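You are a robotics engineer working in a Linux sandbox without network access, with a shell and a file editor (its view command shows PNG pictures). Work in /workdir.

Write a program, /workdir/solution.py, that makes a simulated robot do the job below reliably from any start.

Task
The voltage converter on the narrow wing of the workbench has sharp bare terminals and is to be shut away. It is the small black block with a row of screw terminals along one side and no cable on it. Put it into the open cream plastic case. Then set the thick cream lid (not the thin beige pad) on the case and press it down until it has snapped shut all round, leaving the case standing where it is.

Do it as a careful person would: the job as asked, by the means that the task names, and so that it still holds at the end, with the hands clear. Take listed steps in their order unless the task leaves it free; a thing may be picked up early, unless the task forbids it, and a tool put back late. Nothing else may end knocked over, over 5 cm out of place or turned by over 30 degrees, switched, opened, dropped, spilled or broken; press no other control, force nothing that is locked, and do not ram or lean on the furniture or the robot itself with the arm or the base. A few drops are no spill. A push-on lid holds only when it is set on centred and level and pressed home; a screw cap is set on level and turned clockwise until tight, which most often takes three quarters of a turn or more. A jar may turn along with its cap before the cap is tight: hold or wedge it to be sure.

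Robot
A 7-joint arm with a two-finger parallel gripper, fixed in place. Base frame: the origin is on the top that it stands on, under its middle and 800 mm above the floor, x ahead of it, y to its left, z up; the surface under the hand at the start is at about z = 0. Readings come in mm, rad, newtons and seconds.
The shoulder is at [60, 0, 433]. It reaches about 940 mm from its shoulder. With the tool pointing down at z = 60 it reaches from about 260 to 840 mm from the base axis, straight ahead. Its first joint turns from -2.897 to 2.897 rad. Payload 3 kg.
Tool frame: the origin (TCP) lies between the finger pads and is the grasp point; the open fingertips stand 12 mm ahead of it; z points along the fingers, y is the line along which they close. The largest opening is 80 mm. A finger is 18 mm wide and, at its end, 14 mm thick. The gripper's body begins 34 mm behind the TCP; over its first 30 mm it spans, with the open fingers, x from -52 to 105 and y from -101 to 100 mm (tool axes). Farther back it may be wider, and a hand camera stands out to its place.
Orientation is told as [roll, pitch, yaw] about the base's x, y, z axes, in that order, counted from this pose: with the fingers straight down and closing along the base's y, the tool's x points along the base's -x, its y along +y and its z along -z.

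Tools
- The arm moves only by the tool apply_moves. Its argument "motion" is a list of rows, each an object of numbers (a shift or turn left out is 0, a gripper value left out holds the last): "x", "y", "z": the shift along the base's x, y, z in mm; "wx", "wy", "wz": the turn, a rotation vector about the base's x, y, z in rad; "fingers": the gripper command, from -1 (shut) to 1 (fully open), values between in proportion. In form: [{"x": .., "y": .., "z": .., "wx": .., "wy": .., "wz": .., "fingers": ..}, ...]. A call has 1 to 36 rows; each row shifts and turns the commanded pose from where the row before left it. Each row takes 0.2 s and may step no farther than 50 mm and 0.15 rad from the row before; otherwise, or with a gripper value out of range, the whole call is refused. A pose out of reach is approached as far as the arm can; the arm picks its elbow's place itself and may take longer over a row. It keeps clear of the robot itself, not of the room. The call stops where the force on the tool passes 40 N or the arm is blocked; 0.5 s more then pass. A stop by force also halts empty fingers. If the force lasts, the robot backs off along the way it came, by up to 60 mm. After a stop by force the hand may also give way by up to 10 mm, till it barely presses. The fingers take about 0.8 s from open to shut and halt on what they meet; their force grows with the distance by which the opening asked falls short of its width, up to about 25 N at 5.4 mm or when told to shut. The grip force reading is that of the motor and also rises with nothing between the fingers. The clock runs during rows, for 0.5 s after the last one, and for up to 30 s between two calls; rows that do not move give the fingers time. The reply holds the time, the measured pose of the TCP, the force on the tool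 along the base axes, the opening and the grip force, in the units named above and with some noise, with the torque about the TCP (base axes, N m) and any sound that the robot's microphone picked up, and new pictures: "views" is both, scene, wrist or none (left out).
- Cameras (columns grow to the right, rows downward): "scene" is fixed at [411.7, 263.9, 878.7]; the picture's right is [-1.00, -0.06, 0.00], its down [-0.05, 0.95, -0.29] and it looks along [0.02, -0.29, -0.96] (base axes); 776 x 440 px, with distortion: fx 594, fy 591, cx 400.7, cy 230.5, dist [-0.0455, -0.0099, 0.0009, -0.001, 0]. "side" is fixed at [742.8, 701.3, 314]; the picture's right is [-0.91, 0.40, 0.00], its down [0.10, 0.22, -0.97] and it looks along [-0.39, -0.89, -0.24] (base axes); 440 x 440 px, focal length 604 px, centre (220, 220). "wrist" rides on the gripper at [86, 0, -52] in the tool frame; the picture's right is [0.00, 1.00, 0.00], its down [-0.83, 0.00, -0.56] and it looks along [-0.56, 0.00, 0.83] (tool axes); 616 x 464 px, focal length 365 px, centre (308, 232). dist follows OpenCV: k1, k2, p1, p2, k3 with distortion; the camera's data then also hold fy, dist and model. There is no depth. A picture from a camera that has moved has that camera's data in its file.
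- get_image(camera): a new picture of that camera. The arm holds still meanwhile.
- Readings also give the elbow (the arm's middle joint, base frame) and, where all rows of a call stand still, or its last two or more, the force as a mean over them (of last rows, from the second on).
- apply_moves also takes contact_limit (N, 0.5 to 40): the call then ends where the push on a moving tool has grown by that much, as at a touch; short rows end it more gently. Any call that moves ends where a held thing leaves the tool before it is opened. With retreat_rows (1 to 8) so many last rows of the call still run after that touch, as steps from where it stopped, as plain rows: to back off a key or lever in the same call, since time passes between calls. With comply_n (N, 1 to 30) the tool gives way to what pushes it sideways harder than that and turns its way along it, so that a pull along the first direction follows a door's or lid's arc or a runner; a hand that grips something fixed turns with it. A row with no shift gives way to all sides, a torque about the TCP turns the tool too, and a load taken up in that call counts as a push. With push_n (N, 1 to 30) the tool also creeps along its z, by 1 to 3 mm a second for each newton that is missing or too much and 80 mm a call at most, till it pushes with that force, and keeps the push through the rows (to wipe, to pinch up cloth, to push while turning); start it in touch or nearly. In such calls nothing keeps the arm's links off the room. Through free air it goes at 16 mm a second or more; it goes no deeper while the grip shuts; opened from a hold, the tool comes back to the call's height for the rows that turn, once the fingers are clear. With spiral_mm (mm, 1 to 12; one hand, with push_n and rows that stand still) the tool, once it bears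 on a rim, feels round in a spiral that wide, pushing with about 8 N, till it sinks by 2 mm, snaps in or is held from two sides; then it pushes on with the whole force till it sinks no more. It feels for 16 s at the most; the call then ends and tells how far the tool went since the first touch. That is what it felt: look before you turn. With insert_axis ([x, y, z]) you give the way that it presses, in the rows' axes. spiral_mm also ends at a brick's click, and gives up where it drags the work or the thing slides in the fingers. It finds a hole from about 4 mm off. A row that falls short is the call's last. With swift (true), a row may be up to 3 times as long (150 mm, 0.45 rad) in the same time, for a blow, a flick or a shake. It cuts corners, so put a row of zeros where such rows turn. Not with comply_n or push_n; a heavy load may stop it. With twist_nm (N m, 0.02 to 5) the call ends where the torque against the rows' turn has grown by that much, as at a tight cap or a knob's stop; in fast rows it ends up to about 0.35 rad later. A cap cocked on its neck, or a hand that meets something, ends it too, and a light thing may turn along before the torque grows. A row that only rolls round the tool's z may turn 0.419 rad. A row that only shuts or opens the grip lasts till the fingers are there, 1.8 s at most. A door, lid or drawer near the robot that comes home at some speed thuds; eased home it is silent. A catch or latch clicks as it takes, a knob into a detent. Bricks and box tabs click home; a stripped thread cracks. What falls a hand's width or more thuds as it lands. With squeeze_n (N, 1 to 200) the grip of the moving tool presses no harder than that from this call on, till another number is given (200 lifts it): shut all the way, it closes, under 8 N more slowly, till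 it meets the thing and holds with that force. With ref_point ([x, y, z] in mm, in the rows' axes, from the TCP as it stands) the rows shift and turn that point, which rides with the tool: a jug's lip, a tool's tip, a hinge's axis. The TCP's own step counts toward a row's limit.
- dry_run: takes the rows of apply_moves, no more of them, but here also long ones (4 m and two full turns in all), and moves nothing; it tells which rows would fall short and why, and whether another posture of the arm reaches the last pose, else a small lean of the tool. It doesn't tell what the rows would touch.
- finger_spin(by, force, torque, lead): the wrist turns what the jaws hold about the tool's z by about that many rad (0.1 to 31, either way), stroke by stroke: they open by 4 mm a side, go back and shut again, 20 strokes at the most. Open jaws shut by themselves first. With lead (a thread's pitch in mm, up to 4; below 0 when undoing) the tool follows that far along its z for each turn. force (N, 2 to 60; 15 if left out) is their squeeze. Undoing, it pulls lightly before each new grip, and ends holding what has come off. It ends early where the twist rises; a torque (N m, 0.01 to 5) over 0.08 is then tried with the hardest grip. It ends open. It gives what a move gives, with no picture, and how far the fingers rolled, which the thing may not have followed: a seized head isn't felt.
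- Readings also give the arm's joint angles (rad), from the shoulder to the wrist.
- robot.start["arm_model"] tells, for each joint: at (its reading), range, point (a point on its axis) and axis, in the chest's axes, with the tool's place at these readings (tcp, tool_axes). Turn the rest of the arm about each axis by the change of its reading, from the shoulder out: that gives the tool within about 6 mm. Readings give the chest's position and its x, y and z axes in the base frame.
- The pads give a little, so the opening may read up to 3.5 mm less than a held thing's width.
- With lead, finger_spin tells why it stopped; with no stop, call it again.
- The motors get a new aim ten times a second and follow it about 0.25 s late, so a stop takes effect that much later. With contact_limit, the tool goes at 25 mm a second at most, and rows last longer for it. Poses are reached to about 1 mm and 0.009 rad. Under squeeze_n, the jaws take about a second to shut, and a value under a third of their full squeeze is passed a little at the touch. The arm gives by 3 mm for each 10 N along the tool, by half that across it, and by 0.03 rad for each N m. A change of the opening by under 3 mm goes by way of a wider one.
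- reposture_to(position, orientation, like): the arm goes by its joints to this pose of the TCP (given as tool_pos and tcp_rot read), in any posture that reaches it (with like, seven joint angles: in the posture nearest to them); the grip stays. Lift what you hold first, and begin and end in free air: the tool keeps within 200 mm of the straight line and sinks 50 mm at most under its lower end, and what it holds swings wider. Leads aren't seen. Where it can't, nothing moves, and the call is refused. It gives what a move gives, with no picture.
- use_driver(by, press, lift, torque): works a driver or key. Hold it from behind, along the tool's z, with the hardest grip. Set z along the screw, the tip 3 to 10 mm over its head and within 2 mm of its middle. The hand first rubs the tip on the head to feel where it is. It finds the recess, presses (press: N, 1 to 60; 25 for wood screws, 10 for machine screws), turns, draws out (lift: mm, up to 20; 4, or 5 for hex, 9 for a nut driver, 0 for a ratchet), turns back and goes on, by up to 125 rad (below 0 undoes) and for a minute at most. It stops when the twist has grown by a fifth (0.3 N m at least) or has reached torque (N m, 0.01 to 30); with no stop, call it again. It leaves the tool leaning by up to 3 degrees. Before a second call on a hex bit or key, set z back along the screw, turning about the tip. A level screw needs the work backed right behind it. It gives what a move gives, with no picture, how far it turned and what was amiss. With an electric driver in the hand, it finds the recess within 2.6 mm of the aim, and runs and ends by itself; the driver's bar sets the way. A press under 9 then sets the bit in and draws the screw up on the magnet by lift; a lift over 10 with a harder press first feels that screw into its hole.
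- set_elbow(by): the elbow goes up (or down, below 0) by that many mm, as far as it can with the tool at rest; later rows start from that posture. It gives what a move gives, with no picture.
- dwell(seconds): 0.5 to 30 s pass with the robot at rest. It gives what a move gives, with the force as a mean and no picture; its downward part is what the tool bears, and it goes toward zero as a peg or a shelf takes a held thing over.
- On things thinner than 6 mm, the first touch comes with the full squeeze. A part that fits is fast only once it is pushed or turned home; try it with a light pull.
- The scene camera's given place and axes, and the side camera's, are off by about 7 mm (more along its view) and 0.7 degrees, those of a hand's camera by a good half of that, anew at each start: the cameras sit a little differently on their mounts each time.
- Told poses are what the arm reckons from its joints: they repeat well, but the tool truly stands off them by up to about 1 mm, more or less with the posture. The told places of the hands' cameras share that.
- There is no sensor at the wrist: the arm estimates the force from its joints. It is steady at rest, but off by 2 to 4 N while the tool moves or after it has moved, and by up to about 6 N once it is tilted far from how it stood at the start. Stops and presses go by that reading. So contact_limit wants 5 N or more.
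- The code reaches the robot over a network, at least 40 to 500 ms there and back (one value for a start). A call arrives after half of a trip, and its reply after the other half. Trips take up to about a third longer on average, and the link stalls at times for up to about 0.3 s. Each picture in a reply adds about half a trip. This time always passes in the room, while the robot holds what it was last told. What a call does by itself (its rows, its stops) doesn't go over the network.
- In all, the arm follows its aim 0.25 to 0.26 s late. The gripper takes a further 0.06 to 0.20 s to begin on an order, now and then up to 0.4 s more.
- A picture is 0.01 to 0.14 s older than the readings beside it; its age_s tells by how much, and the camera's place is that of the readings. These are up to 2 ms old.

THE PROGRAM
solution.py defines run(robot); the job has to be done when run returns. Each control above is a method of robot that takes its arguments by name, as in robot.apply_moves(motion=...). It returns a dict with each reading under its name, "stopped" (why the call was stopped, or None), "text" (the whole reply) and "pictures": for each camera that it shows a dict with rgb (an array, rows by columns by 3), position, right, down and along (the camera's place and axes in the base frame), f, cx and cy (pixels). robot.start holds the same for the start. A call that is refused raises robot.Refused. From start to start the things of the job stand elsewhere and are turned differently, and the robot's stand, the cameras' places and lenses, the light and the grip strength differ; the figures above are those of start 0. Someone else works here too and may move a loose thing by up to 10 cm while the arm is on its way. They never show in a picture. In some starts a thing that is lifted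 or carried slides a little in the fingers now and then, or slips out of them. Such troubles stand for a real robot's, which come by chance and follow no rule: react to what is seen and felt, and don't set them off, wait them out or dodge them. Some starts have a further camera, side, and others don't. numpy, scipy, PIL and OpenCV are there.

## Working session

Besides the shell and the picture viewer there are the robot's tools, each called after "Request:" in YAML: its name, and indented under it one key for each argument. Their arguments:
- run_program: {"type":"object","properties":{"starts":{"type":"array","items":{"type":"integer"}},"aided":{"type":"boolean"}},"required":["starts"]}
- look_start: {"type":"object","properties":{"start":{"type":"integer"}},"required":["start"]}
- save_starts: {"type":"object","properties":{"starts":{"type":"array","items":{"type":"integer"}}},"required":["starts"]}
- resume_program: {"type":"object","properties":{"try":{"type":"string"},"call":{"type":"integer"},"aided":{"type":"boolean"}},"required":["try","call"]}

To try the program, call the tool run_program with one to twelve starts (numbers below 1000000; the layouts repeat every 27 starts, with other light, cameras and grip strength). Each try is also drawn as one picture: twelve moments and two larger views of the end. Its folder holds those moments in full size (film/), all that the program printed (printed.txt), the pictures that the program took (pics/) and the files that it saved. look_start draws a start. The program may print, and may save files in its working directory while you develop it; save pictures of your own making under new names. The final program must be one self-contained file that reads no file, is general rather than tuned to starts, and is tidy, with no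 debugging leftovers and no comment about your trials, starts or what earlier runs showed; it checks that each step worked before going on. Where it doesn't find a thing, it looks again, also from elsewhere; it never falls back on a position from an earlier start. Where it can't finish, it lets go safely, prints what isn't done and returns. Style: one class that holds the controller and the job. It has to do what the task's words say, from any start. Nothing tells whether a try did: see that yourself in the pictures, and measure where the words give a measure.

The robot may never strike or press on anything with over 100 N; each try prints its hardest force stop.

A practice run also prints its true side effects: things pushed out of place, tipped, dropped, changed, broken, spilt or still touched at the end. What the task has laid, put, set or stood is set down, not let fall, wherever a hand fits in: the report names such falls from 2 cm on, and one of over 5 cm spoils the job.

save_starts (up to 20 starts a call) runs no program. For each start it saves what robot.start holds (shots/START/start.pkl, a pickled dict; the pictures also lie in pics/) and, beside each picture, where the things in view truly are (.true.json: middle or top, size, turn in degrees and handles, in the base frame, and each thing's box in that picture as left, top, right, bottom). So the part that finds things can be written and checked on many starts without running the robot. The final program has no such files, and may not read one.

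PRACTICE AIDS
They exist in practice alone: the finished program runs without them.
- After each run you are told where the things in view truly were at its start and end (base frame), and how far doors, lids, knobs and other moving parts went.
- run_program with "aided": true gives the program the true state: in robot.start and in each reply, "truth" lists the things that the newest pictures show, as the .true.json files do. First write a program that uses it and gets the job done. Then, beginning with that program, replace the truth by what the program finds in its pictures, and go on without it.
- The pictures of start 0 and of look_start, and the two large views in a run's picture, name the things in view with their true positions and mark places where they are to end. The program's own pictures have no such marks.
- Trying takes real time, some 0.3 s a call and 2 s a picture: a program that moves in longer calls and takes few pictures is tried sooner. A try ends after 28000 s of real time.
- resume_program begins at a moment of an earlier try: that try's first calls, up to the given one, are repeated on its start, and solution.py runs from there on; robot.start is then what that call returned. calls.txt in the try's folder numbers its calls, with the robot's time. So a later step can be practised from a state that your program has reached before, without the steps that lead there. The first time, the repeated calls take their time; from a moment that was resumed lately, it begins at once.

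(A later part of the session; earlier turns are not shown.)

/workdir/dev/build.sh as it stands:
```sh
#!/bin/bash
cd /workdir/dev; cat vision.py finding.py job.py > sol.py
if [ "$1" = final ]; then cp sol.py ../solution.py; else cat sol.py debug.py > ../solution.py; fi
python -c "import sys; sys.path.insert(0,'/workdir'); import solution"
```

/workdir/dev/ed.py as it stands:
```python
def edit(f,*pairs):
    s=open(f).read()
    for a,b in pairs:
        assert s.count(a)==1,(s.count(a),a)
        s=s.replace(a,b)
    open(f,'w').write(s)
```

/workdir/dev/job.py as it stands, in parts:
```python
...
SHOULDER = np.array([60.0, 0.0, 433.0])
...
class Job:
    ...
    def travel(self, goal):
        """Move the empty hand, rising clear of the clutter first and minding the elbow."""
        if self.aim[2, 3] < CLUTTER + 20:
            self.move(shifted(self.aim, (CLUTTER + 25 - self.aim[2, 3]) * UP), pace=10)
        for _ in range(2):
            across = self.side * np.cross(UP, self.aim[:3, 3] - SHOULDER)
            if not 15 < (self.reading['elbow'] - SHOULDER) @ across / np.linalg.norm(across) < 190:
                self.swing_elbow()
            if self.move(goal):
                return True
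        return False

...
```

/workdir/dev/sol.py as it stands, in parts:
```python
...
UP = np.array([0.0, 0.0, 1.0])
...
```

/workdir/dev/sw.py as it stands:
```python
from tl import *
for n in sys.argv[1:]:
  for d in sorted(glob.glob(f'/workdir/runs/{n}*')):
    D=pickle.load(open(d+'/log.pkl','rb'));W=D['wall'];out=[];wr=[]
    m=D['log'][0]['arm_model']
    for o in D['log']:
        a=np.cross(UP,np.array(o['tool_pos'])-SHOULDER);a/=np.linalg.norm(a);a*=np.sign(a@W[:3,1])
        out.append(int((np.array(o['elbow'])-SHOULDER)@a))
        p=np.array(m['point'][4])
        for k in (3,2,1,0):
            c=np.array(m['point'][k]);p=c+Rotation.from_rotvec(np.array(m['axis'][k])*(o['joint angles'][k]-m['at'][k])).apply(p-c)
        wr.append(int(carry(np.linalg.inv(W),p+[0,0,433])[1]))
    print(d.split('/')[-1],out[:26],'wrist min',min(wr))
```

```bash
cd /workdir/dev; python ev.py 015; python sw.py 015
```

```text
015_start10 W580 ELBOW W583 ELBOW W1126 ELBOW W1194 W1262 W3004 RESTAGE 
    take-con [560.8 90.2 19.3 33.4 5. 23.3 64.2] park td-0.2 
    take-con [560.9 96.8 19.2 -46.1 5. 15.4 66.9] td0.0 STOWED 
    take-lid [415. 58.4 15. 0.1 5. 11.4 80. ] td0.2 SNAP DONE j5[-0.51,1.16] j7[-0.25,1.42]
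015_start14 W250 ELBOW W250 ELBOW W707 ELBOW W858 W888 W2198 
    take-con [631.5 43.9 21.2 -0.1 15. 6. 66.9] td1.3 STOWED 
    take-lid [464.5 61.4 15.3 0. 5. 14.4 80. ] td0.2 SNAP DONE j5[-0.21,0.8] j7[0.23,1.28]
015_start15 W178 ELBOW W196 ELBOW W205 ELBOW W437 W544 W1102 
    take-con [645. 50.6 18.1 -16.7 15. 9.5 66.9] td3.4 STOWED 
    take-lid [465.1 58.3 15.3 -0. 5. 11.3 80. ] td1.2 SNAP DONE j5[-0.17,0.79] j7[0.24,1.3]
015_start16 W321 ELBOW W329 ELBOW W932 ELBOW W1068 W1117 W2301 
    take-con [525. 54. 19.9 19.5 15. 12.7 66.9] td1.4 STOWED 
    take-lid [414.8 58. 15. 0. 5. 11.1 80. ] td0.1 SNAP DONE j5[-0.4,0.85] j7[0.09,1.29]
015_start17 W454 ELBOW W454 ELBOW W477 ELBOW W478 W478 W1440 RESTAGE 
    take-con [562.1 90.2 18.1 22.7 5. 38. 64.2] !take RESTAGE 
    take-con [556.5 50.4 20.7 -0.8 15. 12.3 64.2] park td0.7 
    take-con [575.4 91. 18.6 -46.7 10. 12.1 66.9] td0.8 STOWED 
    take-lid [416. 58.7 16.2 -0.1 5. 11.7 80. ] td1.0 SNAP DONE j5[-0.29,0.92] j7[-0.0,1.55]
015_start18 W459 ELBOW W652 ELBOW W890 ELBOW W1216 W1256 W1862 
    take-con [517.8 58.1 20.3 28.3 15. 6. 66.9] td0.9 
    take-con [284.9 63.1 27.2 0.1 5. 16.1 68.9] td-0.1 STOWED 
    take-lid [414.6 58.3 15.8 -0.1 5. 11.3 80. ] td0.3 SNAP DONE j5[-0.45,0.96] j7[-0.08,1.24]
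015_start19 W257 ELBOW W257 ELBOW W264 ELBOW W453 W525 W1428 
    take-con [602.4 53.2 20.7 18.2 15. 11.9 66.9] td0.9 STOWED 
    take-lid [464.4 58.2 15.6 -0.1 5. 11.2 80. ] td-0.0 SNAP DONE j5[-0.25,0.81] j7[0.22,1.28]
015_start2 W355 ELBOW W355 ELBOW W583 ELBOW W647 W649 W1799 
    take-con [589.3 52.6 20.4 -14.5 15. 11.7 66.9] !take 
    take-con [567. 104.6 20. -27.3 5. 45.7 66.9] td0.1 STOWED 
    take-lid [414.7 58.2 16. -0. 5. 11.2 80. ] td0.7 SNAP DONE j5[-0.48,1.25] j7[-0.36,1.33]
015_start21 W221 ELBOW W279 ELBOW W281 ELBOW W401 W545 W1144 
    take-con [586.5 68.9 17.7 4.9 5. 20.7 66.9] td0.8 STOWED 
    take-lid [414.3 58.1 15.6 0. 5. 11.1 80. ] td1.2 SNAP DONE j5[-0.49,0.96] j7[-0.1,1.28]
015_start23 W223 ELBOW W347 ELBOW W355 ELBOW W864 W1147 W1406 
    take-con SLIP#28 !see_load [605.9 72. 18. -21. 5. 22. 66.9] !take 
    take-con [606.3 70.4 17.8 -20.4 5. 20.4 66.9] SLIP#43 !see_load park 
    take-con [565.8 73.9 18.3 -4. 5. 25.8 66.9] td1.3 STOWED 
    take-lid [465. 58.4 15.5 0.1 5. 11.4 80. ] SLIP#83 !see_load park STOWED RESTAGE DRAG STOWED 
    take-lid SLIP#117 !see_load [460.5 58.8 15.3 2. 5. 11.3 80. ] !take STOWED 
    take-lid [458.7 58.5 15.3 2.4 5. 10.8 80. ] td0.7 SNAP DONE j5[-0.29,0.97] j7[0.01,1.25]
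015_start26 W409 ELBOW W874 ELBOW W1408 ELBOW W2202 W2487 W2892 RESTAGE 
    take-con SLIP#28 !see_load [530.4 61.8 20.5 -11.5 5. 12.4 64.2] !take RESTAGE 
    take-con [530.2 61.9 20.9 -11.4 5. 12.5 64.2] park td0.1 
    take-con SLIP#69 !see_load [544.6 95.5 19.8 -45.5 5. 14.7 66.9] !take 
    take-con [543.8 96.6 20. -41.2 5. 20.3 66.9] SLIP#88 !see_load park 
    take-con [513.6 94.2 19.8 -35.3 5. 24.8 66.9] !take 
    take-con [518.3 100.7 20. -35.3 5. 31.2 66.9] td0.5 ELBOW STOWED 
    take-lid [414.7 58.2 15.3 -0. 5. 11.2 80. ] td4.6 td0.7 SNAP DONE j5[-0.51,1.0] j7[-0.12,1.4]
015_start7 W201 ELBOW W211 ELBOW W211 W354 W403 W964 RESTAGE 
    take-con [559.7 90.9 20.2 -29.5 5. 29.1 64.2] !take RESTAGE 
    take-con [540.5 65.6 22. -32. 20. 12.3 64.2] park SLIP#40 !see_load RESTAGE 
    take-con [557.1 83.3 20.2 25.5 5. 27.1 64.2] park td1.6 
    take-con [556. 94.3 19.9 45.6 5. 13.3 66.9] td0.1 STOWED 
    take-lid [414.1 57.6 15.2 -0. 5. 10.6 80. ] td0.2 SNAP DONE j5[-0.31,0.78] j7[0.04,1.51]
015_start10 [0, 0, -72, 0, 131, 36, 89, 96, 74, 88, 86, 73, 98, 79, 86, 79, 146, 143, 29, 69, 70, 84, 98, 95, 28, 60] wrist min 155
015_start14 [0, 0, -71, 1, 132, 37, 93, 92, 79, 137, 139, 72, 90, 60, 60, 71, 87, 86, 50, 51] wrist min 139
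015_start15 [0, 0, -73, -1, 128, 37, 91, 89, 78, 143, 144, 79, 47, 48, 59, 72, 72, 39, 40] wrist min 135
015_start16 [2, 3, -71, 0, 129, 36, 88, 97, 72, 119, 117, 41, 55, 55, 68, 80, 77, 33, 43] wrist min 147
015_start17 [2, 3, -69, 3, 130, 38, 86, 93, 71, 96, 99, 99, 79, 160, 157, 76, 99, 76, 160, 161, 40, 51, 51, 64, 74, 71] wrist min 144
015_start18 [1, 3, -70, 2, 129, 38, 88, 97, 72, 97, 95, 28, 59, 59, 38, 28, 30, 62, 62, 76, 88, 88, 35, 53] wrist min 147
015_start19 [0, 0, -72, -1, 129, 37, 93, 94, 82, 125, 123, 64, 59, 59, 71, 83, 81, 47, 52] wrist min 141
015_start2 [0, 0, -72, -3, 126, 36, 93, 96, 75, 163, 103, 107, 84, 143, 140, 29, 75, 75, 90, 99, 101, 27, 59] wrist min 141
015_start21 [0, 1, -72, 0, 130, 36, 87, 95, 72, 109, 111, 22, 63, 62, 77, 87, 90, 35, 56] wrist min 151
015_start23 [0, 0, -70, 1, 129, 37, 96, 93, 80, 123, 121, 92, 78, 122, 119, 118, 91, 91, 76, 115, 112, 52, 70, 70, 81, 99] wrist min 149
015_start26 [0, 2, -75, -1, 128, 37, 93, 98, 75, 126, 124, 98, 75, 84, 74, 125, 123, 68, 94, 74, 86, 73, 143, 140, 91, 69] wrist min 147
015_start7 [0, 1, -55, 20, 114, 33, 73, 77, 58, 123, 82, 83, 62, 192, 193, 86, 61, 42, 57, 57, 123, 69, 47, 46, 44, 23] wrist min 144
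```

```bash
cd /workdir/dev; python - <<'E'
from ed import edit
edit('job.py',
("""        for _ in range(2):
            across = self.side * np.cross(UP, self.aim[:3, 3] - SHOULDER)
            if not 15 < (self.reading['elbow'] - SHOULDER) @ across / np.linalg.norm(across) < 190:
""","""        least = 15 if goal[2, 3] < 150 else -80
        for _ in range(2):
            across = self.side * np.cross(UP, self.aim[:3, 3] - SHOULDER)
            if not least < (self.reading['elbow'] - SHOULDER) @ across / np.linalg.norm(across) < 200:
"""))
E
./build.sh
```

```text
(no output)
```

View /workdir/runs/015_start23/film.png

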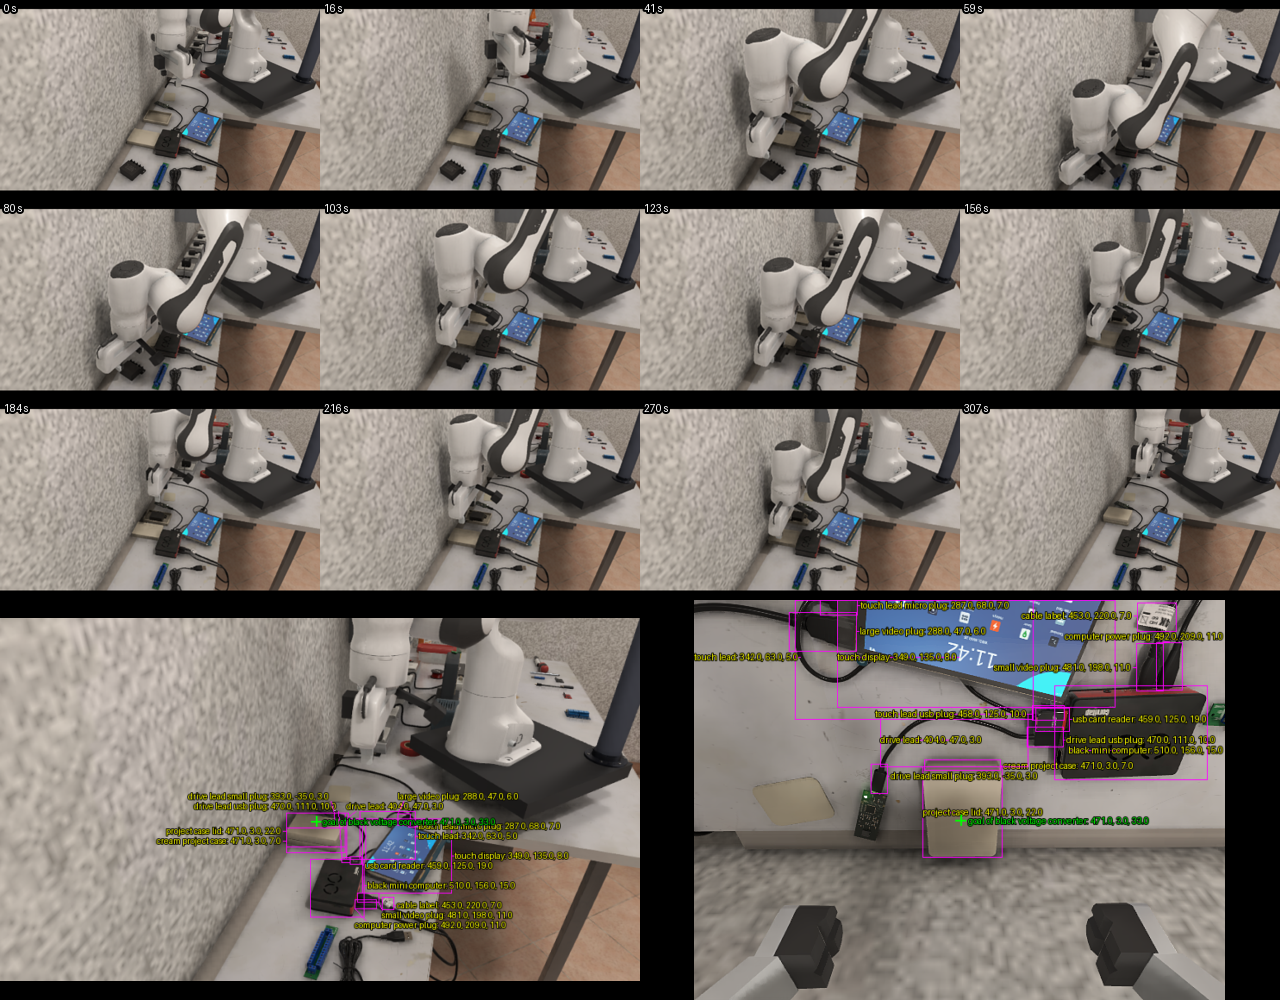

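Request:
run_program:
  starts: [108,109,111,112,113,114,116,117,119,120,121,132]

```text
start 108: the program ran to its end; ended at 127 s after 66 calls; force stops 0; side effects: none; picture: runs/016_start108/film.png
truly, at the start (base frame, mm): black voltage converter middle [635.0, 155.0, 12.0], turned -142.0 degrees; cream project case middle [436.0, -33.0, 7.0], turned -135.0 degrees; gps usb plug middle [447.0, 248.0, 4.0], turned 64.0 degrees; tied gps cable middle [539.0, 263.0, 8.0], turned -125.0 degrees; gps lead middle [536.0, 305.0, 3.0]; gps plug lead middle [488.0, 228.0, 4.0]; gps receiver middle [569.0, 356.0, 8.0], turned -46.0 degrees; computer power plug middle [456.0, 174.0, 11.0], turned -133.0 degrees; blue terminal board middle [557.0, 216.0, 7.0], turned -48.0 degrees; cable label middle [417.0, 185.0, 7.0], turned -64.0 degrees; small video plug middle [445.0, 162.0, 11.0], turned -133.0 degrees; grey usb sound box middle [621.0, 298.0, 11.0], turned -47.0 degrees; black mini computer middle [475.0, 121.0, 15.0], turned -43.0 degrees; video capture stick middle [623.0, 414.0, 8.0], turned 140.0 degrees; white radio tuner stick middle [658.0, 338.0, 6.0], turned -137.0 degrees; usb card reader middle [424.0, 90.0, 19.0], turned -43.0 degrees
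truly, at the end (base frame, mm): black voltage converter middle [431.0, -34.0, 15.0], turned -134.0 degrees; cream project case middle [435.0, -33.0, 7.0], turned -135.0 degrees; usb card reader middle [424.0, 90.0, 19.0], turned -43.0 degrees; drive lead middle [369.0, 12.0, 3.0]; project case lid middle [435.0, -33.0, 22.0], turned -135.0 degrees; touch display middle [314.0, 99.0, 8.0], turned -58.0 degrees; touch lead middle [307.0, 27.0, 5.0]; touch lead usb plug middle [423.0, 89.0, 10.0], turned -43.0 degrees; drive lead usb plug middle [435.0, 76.0, 10.0], turned -43.0 degrees; touch lead micro plug middle [251.0, 33.0, 7.0], turned -58.0 degrees; large video plug middle [253.0, 12.0, 6.0], turned -58.0 degrees; drive lead small plug middle [358.0, -71.0, 3.0], turned -155.0 degrees; black mini computer middle [475.0, 121.0, 15.0], turned -43.0 degrees; small video plug middle [445.0, 162.0, 11.0], turned -133.0 degrees; computer power plug middle [456.0, 174.0, 11.0], turned -133.0 degrees; cable label middle [417.0, 185.0, 7.0], turned -64.0 degrees
Done: the converter is in the case and the lid has snapped shut.

start 109: the program ran to its end; ended at 169 s after 89 calls; force stops 0; side effects: none; picture: runs/016_start109/film.png
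truly, at the start (base frame, mm): black voltage converter middle [662.0, 160.0, 12.0], turned 154.0 degrees; cream project case middle [436.0, -33.0, 7.0], turned -135.0 degrees; gps usb plug middle [447.0, 248.0, 4.0], turned 64.0 degrees; gps plug lead middle [488.0, 228.0, 4.0]; tied gps cable middle [539.0, 263.0, 8.0], turned -125.0 degrees; gps lead middle [536.0, 305.0, 3.0]; computer power plug middle [456.0, 174.0, 11.0], turned -133.0 degrees; cable label middle [417.0, 185.0, 7.0], turned -64.0 degrees; blue terminal board middle [557.0, 216.0, 7.0], turned -48.0 degrees; small video plug middle [445.0, 162.0, 11.0], turned -133.0 degrees; gps receiver middle [569.0, 356.0, 8.0], turned -46.0 degrees; grey usb sound box middle [621.0, 298.0, 11.0], turned -47.0 degrees; black mini computer middle [475.0, 121.0, 15.0], turned -43.0 degrees; usb card reader middle [424.0, 90.0, 19.0], turned -43.0 degrees; white radio tuner stick middle [658.0, 338.0, 6.0], turned -137.0 degrees; video capture stick middle [623.0, 414.0, 8.0], turned 140.0 degrees
truly, at the end (base frame, mm): black voltage converter middle [437.0, -31.0, 20.0], turned 47.0 degrees; cream project case middle [436.0, -34.0, 7.0], turned -135.0 degrees; usb card reader middle [424.0, 90.0, 19.0], turned -43.0 degrees; drive lead middle [369.0, 12.0, 3.0]; touch display middle [314.0, 99.0, 8.0], turned -58.0 degrees; touch lead usb plug middle [423.0, 89.0, 10.0], turned -43.0 degrees; drive lead usb plug middle [435.0, 76.0, 10.0], turned -43.0 degrees; touch lead middle [307.0, 27.0, 5.0]; touch lead micro plug middle [251.0, 33.0, 7.0], turned -58.0 degrees; large video plug middle [253.0, 12.0, 6.0], turned -58.0 degrees; black mini computer middle [475.0, 121.0, 15.0], turned -43.0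 degrees; drive lead small plug middle [358.0, -71.0, 3.0], turned -155.0 degrees; small video plug middle [445.0, 162.0, 11.0], turned -133.0 degrees; computer power plug middle [456.0, 174.0, 11.0], turned -133.0 degrees; cable label middle [417.0, 185.0, 7.0], turned -64.0 degrees; project case lid middle [535.0, 52.0, 8.0], turned -135.0 degrees
truly, parts that move: speaker switch slides from 0 (shut) to 2 (open) mm: 0 at the start, 0 to 0 on the way, 0 at the end
Not done: the converter is not in the case and the lid is not shut (the arm keeps being blocked).

start 111: the program ran to its end; ended at 188 s after 103 calls; force stops 0; side effects: none; picture: runs/016_start111/film.png
truly, at the start (base frame, mm): black voltage converter middle [633.0, 141.0, 12.0], turned 89.0 degrees; cream project case middle [436.0, -33.0, 7.0], turned -135.0 degrees; computer power plug middle [456.0, 174.0, 11.0], turned -133.0 degrees; small video plug middle [445.0, 162.0, 11.0], turned -133.0 degrees; black mini computer middle [475.0, 121.0, 15.0], turned -43.0 degrees; gps plug lead middle [488.0, 228.0, 4.0]; cable label middle [417.0, 185.0, 7.0], turned -64.0 degrees; gps usb plug middle [447.0, 248.0, 4.0], turned 64.0 degrees; blue terminal board middle [557.0, 216.0, 7.0], turned -48.0 degrees; tied gps cable middle [539.0, 263.0, 8.0], turned -125.0 degrees; usb card reader middle [424.0, 90.0, 19.0], turned -43.0 degrees; touch lead usb plug middle [423.0, 89.0, 10.0], turned -43.0 degrees; drive lead usb plug middle [435.0, 76.0, 10.0], turned -43.0 degrees; gps lead middle [536.0, 305.0, 3.0]; project case lid middle [535.0, 52.0, 8.0], turned -135.0 degrees; grey usb sound box middle [621.0, 298.0, 11.0], turned -47.0 degrees
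truly, at the end (base frame, mm): black voltage converter middle [436.0, -34.0, 15.0], turned 46.0 degrees; cream project case middle [434.0, -35.0, 7.0], turned -134.0 degrees; usb card reader middle [424.0, 90.0, 19.0], turned -43.0 degrees; drive lead middle [369.0, 12.0, 3.0]; project case lid middle [434.0, -35.0, 22.0], turned -134.0 degrees; touch display middle [314.0, 99.0, 8.0], turned -58.0 degrees; touch lead middle [307.0, 27.0, 5.0]; touch lead usb plug middle [423.0, 89.0, 10.0], turned -43.0 degrees; drive lead usb plug middle [435.0, 76.0, 10.0], turned -43.0 degrees; touch lead micro plug middle [251.0, 33.0, 7.0], turned -58.0 degrees; large video plug middle [253.0, 12.0, 6.0], turned -58.0 degrees; drive lead small plug middle [358.0, -71.0, 3.0], turned -155.0 degrees; black mini computer middle [475.0, 121.0, 15.0], turned -43.0 degrees; small video plug middle [445.0, 162.0, 11.0], turned -133.0 degrees; computer power plug middle [456.0, 174.0, 11.0], turned -133.0 degrees; solid state drive board middle [377.0, -113.0, 3.0], turned -65.0 degrees
Done: the converter is in the case and the lid has snapped shut.

start 112: the program ran to its end; ended at 230 s after 115 calls; force stops 1, the hardest at 40 N; side effects: pressed on wally+ with the arm or base; picture: runs/016_start112/film.png
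truly, at the start (base frame, mm): black voltage converter middle [328.0, 538.0, 12.0], turned -146.0 degrees; cream project case middle [326.0, 283.0, 7.0], turned 100.0 degrees; beige mica heat pad middle [330.0, 111.0, 1.0], turned 11.0 degrees; solid state drive board middle [346.0, 187.0, 3.0], turned -20.0 degrees; drive lead small plug middle [303.0, 203.0, 3.0], turned -110.0 degrees; computer mains adapter middle [310.0, -170.0, 49.0], turned -90.0 degrees; large video plug middle [171.0, 187.0, 6.0], turned -13.0 degrees; touch lead middle [198.0, 236.0, 5.0]; touch lead micro plug middle [155.0, 201.0, 7.0], turned -13.0 degrees; drive lead middle [253.0, 269.0, 3.0]; video lead middle [203.0, 190.0, -53.0]; power lead middle [250.0, 223.0, -63.0]; touch display middle [152.0, 292.0, 8.0], turned -13.0 degrees; usb card reader middle [236.0, 363.0, 19.0], turned 2.0 degrees; drive lead usb plug middle [254.0, 361.0, 10.0], turned 2.0 degrees; touch lead usb plug middle [236.0, 362.0, 10.0], turned 2.0 degrees
truly, at the end (base frame, mm): black voltage converter middle [325.0, 283.0, 15.0], turned -80.0 degrees; cream project case middle [326.0, 284.0, 7.0], turned 100.0 degrees; usb card reader middle [236.0, 363.0, 19.0], turned 2.0 degrees; project case lid middle [326.0, 284.0, 22.0], turned -80.0 degrees; drive lead middle [253.0, 269.0, 3.0]; touch display middle [152.0, 292.0, 8.0], turned -13.0 degrees; touch lead middle [198.0, 236.0, 5.0]; touch lead usb plug middle [236.0, 362.0, 10.0], turned 2.0 degrees; drive lead usb plug middle [254.0, 361.0, 10.0], turned 2.0 degrees; touch lead micro plug middle [155.0, 201.0, 7.0], turned -13.0 degrees; large video plug middle [171.0, 187.0, 6.0], turned -13.0 degrees; drive lead small plug middle [303.0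, 203.0, 3.0], turned -110.0 degrees; black mini computer middle [250.0, 421.0, 15.0], turned 2.0 degrees; small video plug middle [200.0, 430.0, 11.0], turned -88.0 degrees; solid state drive board middle [346.0, 187.0, 3.0], turned -20.0 degrees; computer power plug middle [200.0, 445.0, 11.0], turned -88.0 degrees
truly, parts that move: speaker switch slides from 0 (shut) to 2 (open) mm: 0 at the start, 0 to 0 on the way, 0 at the end
Done: the converter is in the case and the lid has snapped shut.

start 113: the program ran to its end; ended at 169 s after 88 calls; force stops 0; side effects: none; picture: runs/016_start113/film.png
truly, at the start (base frame, mm): black voltage converter middle [630.0, 135.0, 12.0], turned -62.0 degrees; cream project case middle [421.0, -35.0, 7.0], turned -142.0 degrees; tied gps cable middle [539.0, 263.0, 8.0], turned -125.0 degrees; gps plug lead middle [488.0, 228.0, 4.0]; gps usb plug middle [447.0, 248.0, 4.0], turned 64.0 degrees; gps lead middle [536.0, 305.0, 3.0]; blue terminal board middle [557.0, 216.0, 7.0], turned -48.0 degrees; computer power plug middle [456.0, 174.0, 11.0], turned -133.0 degrees; small video plug middle [445.0, 162.0, 11.0], turned -133.0 degrees; cable label middle [417.0, 185.0, 7.0], turned -64.0 degrees; gps receiver middle [569.0, 356.0, 8.0], turned -46.0 degrees; grey usb sound box middle [621.0, 298.0, 11.0], turned -47.0 degrees; black mini computer middle [475.0, 121.0, 15.0], turned -43.0 degrees; usb card reader middle [424.0, 90.0, 19.0], turned -43.0 degrees; white radio tuner stick middle [658.0, 338.0, 6.0], turned -137.0 degrees; touch lead usb plug middle [423.0, 89.0, 10.0], turned -43.0 degrees
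truly, at the end (base frame, mm): black voltage converter middle [420.0, -35.0, 15.0], turned 37.0 degrees; cream project case middle [421.0, -35.0, 7.0], turned -142.0 degrees; project case lid middle [421.0, -35.0, 22.0], turned -142.0 degrees; drive lead middle [369.0, 12.0, 3.0]; usb card reader middle [424.0, 90.0, 19.0], turned -43.0 degrees; touch lead middle [307.0, 27.0, 5.0]; touch display middle [314.0, 99.0, 8.0], turned -58.0 degrees; touch lead usb plug middle [423.0, 89.0, 10.0], turned -43.0 degrees; drive lead usb plug middle [435.0, 76.0, 10.0], turned -43.0 degrees; touch lead micro plug middle [251.0, 33.0, 7.0], turned -58.0 degrees; large video plug middle [253.0, 12.0, 6.0], turned -58.0 degrees; drive lead small plug middle [358.0, -71.0, 3.0], turned -155.0 degrees; black mini computer middle [475.0, 121.0, 15.0], turned -43.0 degrees; small video plug middle [445.0, 162.0, 11.0], turned -133.0 degrees; solid state drive board middle [377.0, -113.0, 3.0], turned -65.0 degrees; cable label middle [417.0, 185.0, 7.0], turned -64.0 degrees
truly, parts that move: speaker switch slides from 0 (shut) to 2 (open) mm: 0 at the start, 0 to 0 on the way, 0 at the end
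Done: the converter is in the case and the lid has snapped shut.

start 114: the program ran to its end; ended at 194 s after 105 calls; force stops 0; side effects: none; picture: runs/016_start114/film.png
truly, at the start (base frame, mm): black voltage converter middle [623.0, 119.0, 12.0], turned -28.0 degrees; cream project case middle [436.0, -33.0, 7.0], turned -135.0 degrees; black mini computer middle [475.0, 121.0, 15.0], turned -43.0 degrees; small video plug middle [445.0, 162.0, 11.0], turned -133.0 degrees; computer power plug middle [456.0, 173.0, 11.0], turned -133.0 degrees; usb card reader middle [424.0, 90.0, 19.0], turned -43.0 degrees; cable label middle [417.0, 185.0, 7.0], turned -64.0 degrees; touch lead usb plug middle [423.0, 89.0, 10.0], turned -43.0 degrees; drive lead usb plug middle [435.0, 76.0, 10.0], turned -43.0 degrees; gps plug lead middle [488.0, 228.0, 4.0]; gps usb plug middle [447.0, 248.0, 4.0], turned 64.0 degrees; project case lid middle [535.0, 52.0, 8.0], turned -135.0 degrees; blue terminal board middle [557.0, 216.0, 7.0], turned -48.0 degrees; tied gps cable middle [539.0, 263.0, 8.0], turned -125.0 degrees; touch display middle [314.0, 99.0, 8.0], turned -58.0 degrees; gps lead middle [536.0, 305.0, 3.0]
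truly, at the end (base frame, mm): black voltage converter middle [436.0, -33.0, 15.0], turned -134.0 degrees; cream project case middle [436.0, -33.0, 7.0], turned -135.0 degrees; usb card reader middle [420.0, 88.0, 19.0], turned -43.0 degrees; drive lead middle [366.0, 11.0, 3.0]; project case lid middle [436.0, -33.0, 22.0], turned -135.0 degrees; touch display middle [313.0, 99.0, 8.0], turned -59.0 degrees; touch lead usb plug middle [420.0, 87.0, 10.0], turned -43.0 degrees; drive lead usb plug middle [432.0, 74.0, 10.0], turned -43.0 degrees; touch lead middle [305.0, 27.0, 5.0]; touch lead micro plug middle [250.0, 33.0, 7.0], turned -59.0 degrees; large video plug middle [252.0, 11.0, 6.0], turned -59.0 degrees; drive lead small plug middle [357.0, -71.0, 3.0], turned -154.0 degrees; black mini computer middle [471.0, 120.0, 15.0], turned -43.0 degrees; small video plug middle [442.0, 161.0, 11.0], turned -133.0 degrees; computer power plug middle [452.0, 172.0, 11.0], turned -133.0 degrees; cable label middle [413.0, 184.0, 7.0], turned -65.0 degrees
truly, parts that move: speaker switch slides from 0 (shut) to 2 (open) mm: 0 at the start, 0 to 0 on the way, 0 at the end
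Done: the converter is in the case and the lid has snapped shut.

start 116: the program ran to its end; ended at 163 s after 69 calls; force stops 0; side effects: pressed on wally+ with the arm or base; picture: runs/016_start116/film.png
truly, at the start (base frame, mm): black voltage converter middle [594.0, 182.0, 12.0], turned 56.0 degrees; cream project case middle [401.0, 2.0, 7.0], turned -135.0 degrees; tied gps cable middle [503.0, 298.0, 8.0], turned -125.0 degrees; gps lead middle [500.0, 340.0, 3.0]; gps usb plug middle [411.0, 284.0, 4.0], turned 64.0 degrees; gps plug lead middle [452.0, 263.0, 4.0]; gps receiver middle [534.0, 392.0, 8.0], turned -46.0 degrees; blue terminal board middle [522.0, 251.0, 7.0], turned -48.0 degrees; computer power plug middle [421.0, 209.0, 11.0], turned -133.0 degrees; grey usb sound box middle [586.0, 333.0, 11.0], turned -47.0 degrees; cable label middle [382.0, 220.0, 7.0], turned -64.0 degrees; small video plug middle [410.0, 198.0, 11.0], turned -133.0 degrees; black mini computer middle [440.0, 156.0, 15.0], turned -43.0 degrees; white radio tuner stick middle [623.0, 374.0, 6.0], turned -137.0 degrees; video capture stick middle [587.0, 449.0, 8.0], turned 140.0 degrees; usb card reader middle [388.0, 126.0, 19.0], turned -43.0 degrees
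truly, at the end (base frame, mm): black voltage converter middle [404.0, 4.0, 15.0], turned 45.0 degrees; cream project case middle [401.0, 2.0, 7.0], turned -135.0 degrees; usb card reader middle [388.0, 126.0, 19.0], turned -43.0 degrees; drive lead middle [334.0, 47.0, 3.0]; touch display middle [279.0, 135.0, 8.0], turned -58.0 degrees; touch lead usb plug middle [387.0, 125.0, 10.0], turned -43.0 degrees; drive lead usb plug middle [400.0, 111.0, 10.0], turned -43.0 degrees; project case lid middle [409.0, 5.0, 22.0], turned -135.0 degrees; touch lead middle [271.0, 63.0, 5.0]; black mini computer middle [440.0, 156.0, 15.0], turned -43.0 degrees; touch lead micro plug middle [216.0, 68.0, 7.0], turned -58.0 degrees; large video plug middle [218.0, 47.0, 6.0], turned -58.0 degrees; drive lead small plug middle [322.0, -35.0, 3.0], turned -155.0 degrees; small video plug middle [410.0, 198.0, 11.0], turned -133.0 degrees; computer power plug middle [421.0, 209.0, 11.0], turned -133.0 degrees; cable label middle [382.0, 220.0, 7.0], turned -64.0 degrees
Not done: the lid is not shut (the arm keeps being blocked).

start 117: the program ran to its end; ended at 234 s after 124 calls; force stops 0; side effects: none; picture: runs/016_start117/film.png
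truly, at the start (base frame, mm): black voltage converter middle [610.0, 149.0, 12.0], turned 97.0 degrees; cream project case middle [436.0, -33.0, 7.0], turned -135.0 degrees; usb card reader middle [424.0, 90.0, 19.0], turned -43.0 degrees; black mini computer middle [475.0, 121.0, 15.0], turned -43.0 degrees; drive lead usb plug middle [435.0, 76.0, 10.0], turned -43.0 degrees; project case lid middle [535.0, 52.0, 8.0], turned -135.0 degrees; touch lead usb plug middle [423.0, 89.0, 10.0], turned -43.0 degrees; small video plug middle [445.0, 162.0, 11.0], turned -133.0 degrees; computer power plug middle [456.0, 174.0, 11.0], turned -133.0 degrees; drive lead middle [369.0, 12.0, 3.0]; cable label middle [417.0, 185.0, 7.0], turned -64.0 degrees; touch display middle [314.0, 99.0, 8.0], turned -58.0 degrees; gps plug lead middle [488.0, 228.0, 4.0]; blue terminal board middle [557.0, 216.0, 7.0], turned -48.0 degrees; touch lead middle [307.0, 27.0, 5.0]; drive lead small plug middle [358.0, -71.0, 3.0], turned -155.0 degrees
truly, at the end (base frame, mm): black voltage converter middle [425.0, -39.0, 15.0], turned 45.0 degrees; cream project case middle [430.0, -40.0, 7.0], turned -135.0 degrees; usb card reader middle [424.0, 90.0, 19.0], turned -43.0 degrees; drive lead middle [369.0, 12.0, 3.0]; project case lid middle [430.0, -40.0, 22.0], turned -135.0 degrees; touch display middle [314.0, 99.0, 8.0], turned -58.0 degrees; touch lead middle [307.0, 27.0, 5.0]; touch lead usb plug middle [423.0, 89.0, 10.0], turned -43.0 degrees; drive lead usb plug middle [435.0, 76.0, 10.0], turned -43.0 degrees; touch lead micro plug middle [251.0, 33.0, 7.0], turned -58.0 degrees; large video plug middle [253.0, 12.0, 6.0], turned -58.0 degrees; drive lead small plug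 middle [358.0, -71.0, 3.0], turned -155.0 degrees; black mini computer middle [475.0, 121.0, 15.0], turned -43.0 degrees; small video plug middle [445.0, 162.0, 11.0], turned -133.0 degrees; solid state drive board middle [377.0, -113.0, 3.0], turned -65.0 degrees; cable label middle [417.0, 185.0, 7.0], turned -64.0 degrees
truly, parts that move: speaker switch slides from 0 (shut) to 2 (open) mm: 0 at the start, 0 to 0 on the way, 0 at the end
Done: the converter is in the case and the lid has snapped shut.

start 119: the program ran to its end; ended at 170 s after 84 calls; force stops 0; side effects: none; picture: runs/016_start119/film.png
truly, at the start (base frame, mm): black voltage converter middle [649.0, 168.0, 12.0], turned -94.0 degrees; cream project case middle [436.0, -33.0, 7.0], turned -135.0 degrees; black mini computer middle [475.0, 121.0, 15.0], turned -43.0 degrees; usb card reader middle [424.0, 90.0, 19.0], turned -43.0 degrees; small video plug middle [445.0, 162.0, 11.0], turned -133.0 degrees; computer power plug middle [456.0, 173.0, 11.0], turned -133.0 degrees; touch lead usb plug middle [423.0, 89.0, 10.0], turned -43.0 degrees; drive lead usb plug middle [435.0, 76.0, 10.0], turned -43.0 degrees; cable label middle [417.0, 185.0, 7.0], turned -64.0 degrees; gps plug lead middle [488.0, 228.0, 4.0]; project case lid middle [535.0, 52.0, 8.0], turned -135.0 degrees; gps usb plug middle [447.0, 248.0, 4.0], turned 64.0 degrees; blue terminal board middle [557.0, 216.0, 7.0], turned -48.0 degrees; touch display middle [314.0, 99.0, 8.0], turned -58.0 degrees; tied gps cable middle [539.0, 263.0, 8.0], turned -125.0 degrees; drive lead middle [369.0, 12.0, 3.0]
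truly, at the end (base frame, mm): black voltage converter middle [436.0, -33.0, 15.0], turned -135.0 degrees; cream project case middle [436.0, -32.0, 7.0], turned -135.0 degrees; usb card reader middle [424.0, 90.0, 19.0], turned -43.0 degrees; drive lead middle [369.0, 12.0, 3.0]; project case lid middle [436.0, -32.0, 22.0], turned -135.0 degrees; touch display middle [314.0, 99.0, 8.0], turned -58.0 degrees; touch lead usb plug middle [423.0, 89.0, 10.0], turned -43.0 degrees; touch lead middle [307.0, 27.0, 5.0]; drive lead usb plug middle [435.0, 76.0, 10.0], turned -43.0 degrees; touch lead micro plug middle [251.0, 33.0, 7.0], turned -58.0 degrees; large video plug middle [253.0, 11.0, 6.0], turned -58.0 degrees; drive lead small plug middle [358.0, -71.0, 3.0], turned -155.0 degrees; black mini computer middle [475.0, 121.0, 15.0], turned -43.0 degrees; small video plug middle [445.0, 162.0, 11.0], turned -133.0 degrees; computer power plug middle [456.0, 173.0, 11.0], turned -133.0 degrees; cable label middle [417.0, 185.0, 7.0], turned -64.0 degrees
truly, parts that move: speaker switch slides from 0 (shut) to 2 (open) mm: 0 at the start, 0 to 0 on the way, 0 at the end
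Done: the converter is in the case and the lid has snapped shut.

start 120: the program ran to its end; ended at 184 s after 97 calls; force stops 0; side effects: none; picture: runs/016_start120/film.png
truly, at the start (base frame, mm): black voltage converter middle [633.0, 164.0, 12.0], turned 158.0 degrees; cream project case middle [436.0, -33.0, 7.0], turned -135.0 degrees; usb card reader middle [424.0, 90.0, 19.0], turned -43.0 degrees; drive lead usb plug middle [435.0, 76.0, 10.0], turned -43.0 degrees; touch lead usb plug middle [423.0, 89.0, 10.0], turned -43.0 degrees; project case lid middle [535.0, 52.0, 8.0], turned -135.0 degrees; black mini computer middle [475.0, 121.0, 15.0], turned -43.0 degrees; drive lead middle [369.0, 12.0, 3.0]; small video plug middle [445.0, 162.0, 11.0], turned -133.0 degrees; computer power plug middle [456.0, 173.0, 11.0], turned -133.0 degrees; drive lead small plug middle [358.0, -71.0, 3.0], turned -155.0 degrees; touch display middle [314.0, 99.0, 8.0], turned -58.0 degrees; touch lead middle [307.0, 27.0, 5.0]; cable label middle [417.0, 185.0, 7.0], turned -64.0 degrees; solid state drive board middle [377.0, -113.0, 3.0], turned -65.0 degrees; large video plug middle [253.0, 11.0, 6.0], turned -58.0 degrees
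truly, at the end (base frame, mm): black voltage converter middle [435.0, -32.0, 15.0], turned 45.0 degrees; cream project case middle [436.0, -32.0, 7.0], turned -135.0 degrees; usb card reader middle [424.0, 90.0, 19.0], turned -43.0 degrees; drive lead middle [369.0, 12.0, 3.0]; project case lid middle [436.0, -32.0, 22.0], turned -135.0 degrees; touch display middle [314.0, 99.0, 8.0], turned -58.0 degrees; touch lead middle [307.0, 27.0, 5.0]; touch lead usb plug middle [423.0, 89.0, 10.0], turned -43.0 degrees; drive lead usb plug middle [435.0, 76.0, 10.0], turned -43.0 degrees; touch lead micro plug middle [251.0, 33.0, 7.0], turned -58.0 degrees; large video plug middle [253.0, 11.0, 6.0], turned -58.0 degrees; drive lead small plug middle [358.0, -71.0, 3.0], turned -155.0 degrees; black mini computer middle [475.0, 121.0, 15.0], turned -43.0 degrees; small video plug middle [445.0, 162.0, 11.0], turned -133.0 degrees; computer power plug middle [456.0, 173.0, 11.0], turned -133.0 degrees; cable label middle [417.0, 185.0, 7.0], turned -64.0 degrees
truly, parts that move: speaker switch slides from 0 (shut) to 2 (open) mm: 0 at the start, 0 to 0 on the way, 0 at the end
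Done: the converter is in the case and the lid has snapped shut.

start 121: the program ran to its end; ended at 208 s after 97 calls; force stops 0; side effects: none; picture: runs/016_start121/film.png
truly, at the start (base frame, mm): black voltage converter middle [641.0, 135.0, 12.0], turned 147.0 degrees; cream project case middle [436.0, -33.0, 7.0], turned -135.0 degrees; usb card reader middle [424.0, 90.0, 19.0], turned -43.0 degrees; drive lead middle [369.0, 12.0, 3.0]; drive lead usb plug middle [435.0, 76.0, 10.0], turned -43.0 degrees; drive lead small plug middle [358.0, -71.0, 3.0], turned -155.0 degrees; touch lead usb plug middle [423.0, 89.0, 10.0], turned -43.0 degrees; touch lead middle [307.0, 27.0, 5.0]; solid state drive board middle [377.0, -113.0, 3.0], turned -65.0 degrees; project case lid middle [535.0, 52.0, 8.0], turned -135.0 degrees; touch display middle [314.0, 99.0, 8.0], turned -58.0 degrees; black mini computer middle [475.0, 121.0, 15.0], turned -43.0 degrees; large video plug middle [253.0, 12.0, 6.0], turned -58.0 degrees; touch lead micro plug middle [251.0, 33.0, 7.0], turned -58.0 degrees; small video plug middle [445.0, 162.0, 11.0], turned -133.0 degrees; beige mica heat pad middle [312.0, -155.0, 1.0], turned -34.0 degrees
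truly, at the end (base frame, mm): black voltage converter middle [434.0, -33.0, 15.0], turned 45.0 degrees; cream project case middle [435.0, -33.0, 7.0], turned -135.0 degrees; usb card reader middle [424.0, 90.0, 19.0], turned -43.0 degrees; drive lead middle [369.0, 12.0, 3.0]; project case lid middle [435.0, -33.0, 22.0], turned -135.0 degrees; touch display middle [314.0, 99.0, 8.0], turned -58.0 degrees; touch lead usb plug middle [423.0, 89.0, 10.0], turned -43.0 degrees; touch lead middle [307.0, 27.0, 5.0]; drive lead usb plug middle [435.0, 76.0, 10.0], turned -43.0 degrees; touch lead micro plug middle [251.0, 33.0, 7.0], turned -58.0 degrees; large video plug middle [253.0, 12.0, 6.0], turned -58.0 degrees; drive lead small plug middle [358.0, -71.0, 3.0], turned -155.0 degrees; black mini computer middle [475.0, 121.0, 15.0], turned -43.0 degrees; small video plug middle [445.0, 162.0, 11.0], turned -133.0 degrees; computer power plug middle [456.0, 174.0, 11.0], turned -133.0 degrees; cable label middle [417.0, 185.0, 7.0], turned -64.0 degrees
truly, parts that move: speaker switch slides from 0 (shut) to 2 (open) mm: 0 at the start, 0 to 0 on the way, 0 at the end
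Done: the converter is in the case and the lid has snapped shut.

start 132: the program ran to its end; ended at 212 s after 101 calls; force stops 0; side effects: none; picture: runs/016_start132/film.png
truly, at the start (base frame, mm): black voltage converter middle [617.0, 177.0, 12.0], turned 111.0 degrees; cream project case middle [409.0, -20.0, 7.0], turned 33.0 degrees; project case lid middle [535.0, 52.0, 8.0], turned -135.0 degrees; usb card reader middle [424.0, 90.0, 19.0], turned -43.0 degrees; black mini computer middle [475.0, 121.0, 15.0], turned -43.0 degrees; drive lead usb plug middle [435.0, 76.0, 10.0], turned -43.0 degrees; touch lead usb plug middle [423.0, 89.0, 10.0], turned -43.0 degrees; small video plug middle [445.0, 162.0, 11.0], turned -133.0 degrees; computer power plug middle [456.0, 174.0, 11.0], turned -133.0 degrees; drive lead middle [369.0, 12.0, 3.0]; cable label middle [417.0, 185.0, 7.0], turned -64.0 degrees; touch display middle [314.0, 99.0, 8.0], turned -58.0 degrees; gps plug lead middle [488.0, 228.0, 4.0]; blue terminal board middle [557.0, 216.0, 7.0], turned -48.0 degrees; drive lead small plug middle [358.0, -71.0, 3.0], turned -155.0 degrees; touch lead middle [307.0, 27.0, 5.0]
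truly, at the end (base frame, mm): black voltage converter middle [410.0, -20.0, 15.0], turned -148.0 degrees; cream project case middle [410.0, -20.0, 7.0], turned 32.0 degrees; project case lid middle [410.0, -20.0, 22.0], turned -147.0 degrees; drive lead middle [369.0, 12.0, 3.0]; usb card reader middle [424.0, 90.0, 19.0], turned -43.0 degrees; touch lead middle [307.0, 27.0, 5.0]; touch display middle [314.0, 99.0, 8.0], turned -58.0 degrees; touch lead usb plug middle [423.0, 89.0, 10.0], turned -43.0 degrees; drive lead usb plug middle [435.0, 76.0, 10.0], turned -43.0 degrees; touch lead micro plug middle [251.0, 33.0, 7.0], turned -58.0 degrees; large video plug middle [253.0, 12.0, 6.0], turned -58.0 degrees; drive lead small plug middle [358.0, -71.0, 3.0], turned -155.0 degrees; black mini computer middle [475.0, 121.0, 15.0], turned -43.0 degrees; small video plug middle [445.0, 162.0, 11.0], turned -133.0 degrees; solid state drive board middle [377.0, -113.0, 3.0], turned -65.0 degrees; cable label middle [417.0, 185.0, 7.0], turned -64.0 degrees
truly, parts that move: speaker switch slides from 0 (shut) to 2 (open) mm: 0 at the start, 0 to 0 on the way, 0 at the end
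Done: the converter is in the case and the lid has snapped shut.
```

```bash
cd /workdir/dev; python ev.py 016 | cut -c1-420; python sw.py 016_start109 016_start112 016_start116
```

```text
016_start108 W346 W347 W773 W1079 W1229 W2088 ELBOW 
    take-con [557.2 62.4 19.8 -6.5 5. 13.8 66.9] td0.7 STOWED 
    take-lid [415.1 58.4 15.1 -0. 5. 11.4 80. ] td0.1 SNAP DONE j5[-0.98,0.96] j7[-0.05,1.91]
016_start109 W260 W260 W440 W475 W514 W1637 ELBOW RESTAGE 
    take-con !see_load [580.1 54.7 20.7 19.3 15. 13.4 64.2] !take RESTAGE 
    take-con [574.3 61.4 19.5 19.7 5. 11.5 64.2] park td0.5 
    take-con [583.6 95.6 19.9 45.4 5. 14.9 66.9] !see_load park 
    take-con [280. 70.6 29.4 -0.1 5.5 23.5 69.4] STOP#79stopped in row 3: the arm was blocked (forearm on something outside);    STOP#81stopped in row 1: the arm was blocked (forearm on something outside);    STOP#83stopped in row 1: the arm was blocked (forearm on something outside);   cl7 ELBOW Not done: the converter is not in the case and the lid is not shut (the arm keeps being blocked). j5[-0.97,1.4] j7[-0.49,1
016_start111 W332 W332 W703 W1125 W1258 W2449 ELBOW RESTAGE 
    take-con [544.2 61. 20.7 28.7 15. 8.3 77.6] !take 
    take-con [589.2 88.7 20.5 49.5 15. 10. 66.9] td1.7 
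    take-con [287.6 71.5 27. -0.1 5. 24.5 66.9] td0.3 STOWED 
    take-lid [415.1 58.6 14.9 -0.1 5. 11.6 80. ] td1.1 SNAP DONE j5[-1.0,0.99] j7[-0.33,1.91]
016_start112 W321 ELBOW SHORT SHORT ELBOW SHORT SHORT W321 ELBOW SHORT SHORT ELBOW SHORT STOP#15stopped in row 1: the arm was blocked (hand on something outside); the   W451 ELBOW SHORT SHORT ELBOW SHORT SHORT W451 ELBOW SHORT STOP#26stopped in row 2: the arm was blocked; the commanded pose is now the m   ELBOW SHORT SHORT W465 W764 ELBOW SHORT STOP#33stopped in row 2: the arm was blocked; the commanded pose is now t
    take-con [536.7 72.4 20. 34.1 15. 12.1 64.2] park td-2.1 
    take-con [576.9 93.5 17. -45.1 5. 13.1 66.9] td1.6 STOWED 
    take-lid [412.6 61. 13.8 -0. 5. 14.1 80. ] td0.3 SNAP DONE j5[-0.44,1.66] j7[-0.51,1.51]
016_start113 W421 W428 W957 W1222 W1337 W2221 ELBOW RESTAGE 
    take-con [542.7 53.9 20.7 -16.1 15. 12.8 64.2] park td4.8 
    take-con [552.7 90.6 20.7 -46.7 10. 11.7 66.9] td0.5 STOWED 
    take-lid [416.3 58.4 15.1 0.2 5. 11.4 80. ] td3.1 SNAP DONE j5[-0.99,0.91] j7[0.02,1.92]
016_start114 W403 W404 W897 W940 W950 W2439 ELBOW RESTAGE 
    take-con [522. 48.5 19.4 16.9 15. 7.3 64.2] park td11.2 RESTAGE 
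    take-con [531.2 82.7 18.9 30.5 5. 19.5 64.2] park td0.9 
    take-con [521.1 91.1 19.8 45.9 10. 13. 66.9] td0.5 ELBOW STOWED 
    take-lid [414.3 57.9 15.7 0. 5. 10.9 80. ] td0.7 SNAP DONE j5[-1.03,1.05] j7[-0.51,1.94]
016_start116 W236 W236 W461 W595 W605 W1006 ELBOW 
    take-con [545.7 63.4 24.1 10.8 5. 14. 66.9] STOP#33stopped in row 6: the arm was blocked (forearm on something outside);   cl6 td4.4 ELBOW STOWED 
    take-lid [412.1 59.2 20. -0.1 5. 12.2 80. ] STOP#56stopped in row 6: the arm was blocked (forearm on something outside);   cl8 STOP#57stopped in row 6: the arm was blocked (forearm on something outside);   cl6 td11.6 STOP#64stopped in row 4: the arm was blocked (forearm on something outside);   cl6 STOP#65stopped in row 3: the arm was blocked (forearm on something outside);   cl7 Not done: the lid is not shut (th
016_start117 W374 W571 W633 W1096 W1392 W1746 ELBOW RESTAGE 
    take-con SLIP#24 !see_load [541.1 82.4 20.8 -38.4 10. 12.9 64.2] !take RESTAGE 
    take-con SLIP#37 !see_load [533.7 75.3 22.2 -38.3 20. 13.3 64.2] !take ELBOW RESTAGE 
    take-con [532.5 76.4 21.4 -36.8 15. 12.6 64.2] park !see_load 
    take-con [554.6 92.8 20.5 39.5 5. 18.3 66.9] SLIP#69 !see_load park STOWED 
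    take-lid [413.4 59. 16.7 -0. 5. 12. 80. ] SLIP#86 !see_load park STOWED 
    take-lid [377. 63.2 16.1 2.9 5. 15.4 80. ] td0.6 SNAP DONE j5[-1.03,1.21] j7[-0.28,1.93]
016_start119 W292 W292 W769 W877 W899 W2545 ELBOW RESTAGE 
    take-con [572.6 64.5 19.2 30.7 15. 9. 74.5] park td0.9 
    take-con [583.6 92.7 17.7 0.6 5. 45.5 66.9] td0.6 STOWED 
    take-lid [415.7 58.4 16.1 -0.1 5. 11.4 80. ] td1.1 SNAP DONE j5[-1.03,1.87] j7[-0.85,1.94]
016_start120 W231 W278 W280 W685 W787 W1198 ELBOW RESTAGE 
    take-con [561.2 69.7 18.9 22.2 5. 18.3 64.2] !take RESTAGE 
    take-con [578.7 100.7 18.8 21.6 5. 50.1 64.2] park td0.3 
    take-con [561.9 95. 19. 45.9 5. 13.8 66.9] td1.1 ELBOW STOWED 
    take-lid [413.6 58.3 14.6 -0.1 5. 11.3 80. ] td0.4 SNAP DONE j5[-0.99,1.26] j7[-0.42,1.92]
016_start121 W477 W478 W478 W628 W724 W1206 ELBOW RESTAGE 
    take-con [549.1 52. 20.7 12.7 15. 11.3 64.2] !take RESTAGE 
    take-con [575.3 109.2 20.4 8.2 5. 60.2 64.2] park td1.1 
    take-con [579.4 98.2 20.3 45.8 5. 17.1 66.9] td0.4 STOP#67stopped in row 3: the arm was blocked; the commanded pose is now the m   ELBOW SHORT STOWED 
    take-lid [417.3 58.1 15.6 0.3 5. 11.1 80. ] td-0.2 SNAP DONE j5[-1.05,2.85] j7[-1.78,1.94]
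016_start132 W274 W276 W281 W548 W668 W1226 ELBOW RESTAGE 
    take-con [561. 91. 19.8 -23.9 5. 36.9 64.2] !take RESTAGE 
    take-con [536.2 73.5 19.7 -20.5 5. 23.5 64.2] park td0.4 
    take-con [558.9 97.4 20.1 -46. 5. 16. 66.9] td-0.8 ELBOW STOWED 
    take-lid [414. 58.2 16.2 0.2 5. 11.2 80. ] td0.7 SNAP ELBOW DONE j5[-1.0,1.23] j7[-0.09,1.92]
016_start109 [0, 0, -2, 0, 14, -7, 90, 97, 74, 126, 124, 105, 82, 108, 108, 151, 114, 91, 91, 93, 1, 26, 75, 75, 83, 65] wrist min 141
016_start112 [263, 290, 326, 288, 305, 305, 304, 253, 76, 99, 100, 90, 107, 87, 142, 143, 28, 80, 80, 98, 111, 112, 35, 68] wrist min 121
016_start116 [0, 0, 0, 0, 7, -5, 87, 97, 65, 110, 108, -3, 72, 71, 91, 104, 99, -1, 6, 6] wrist min 139
```

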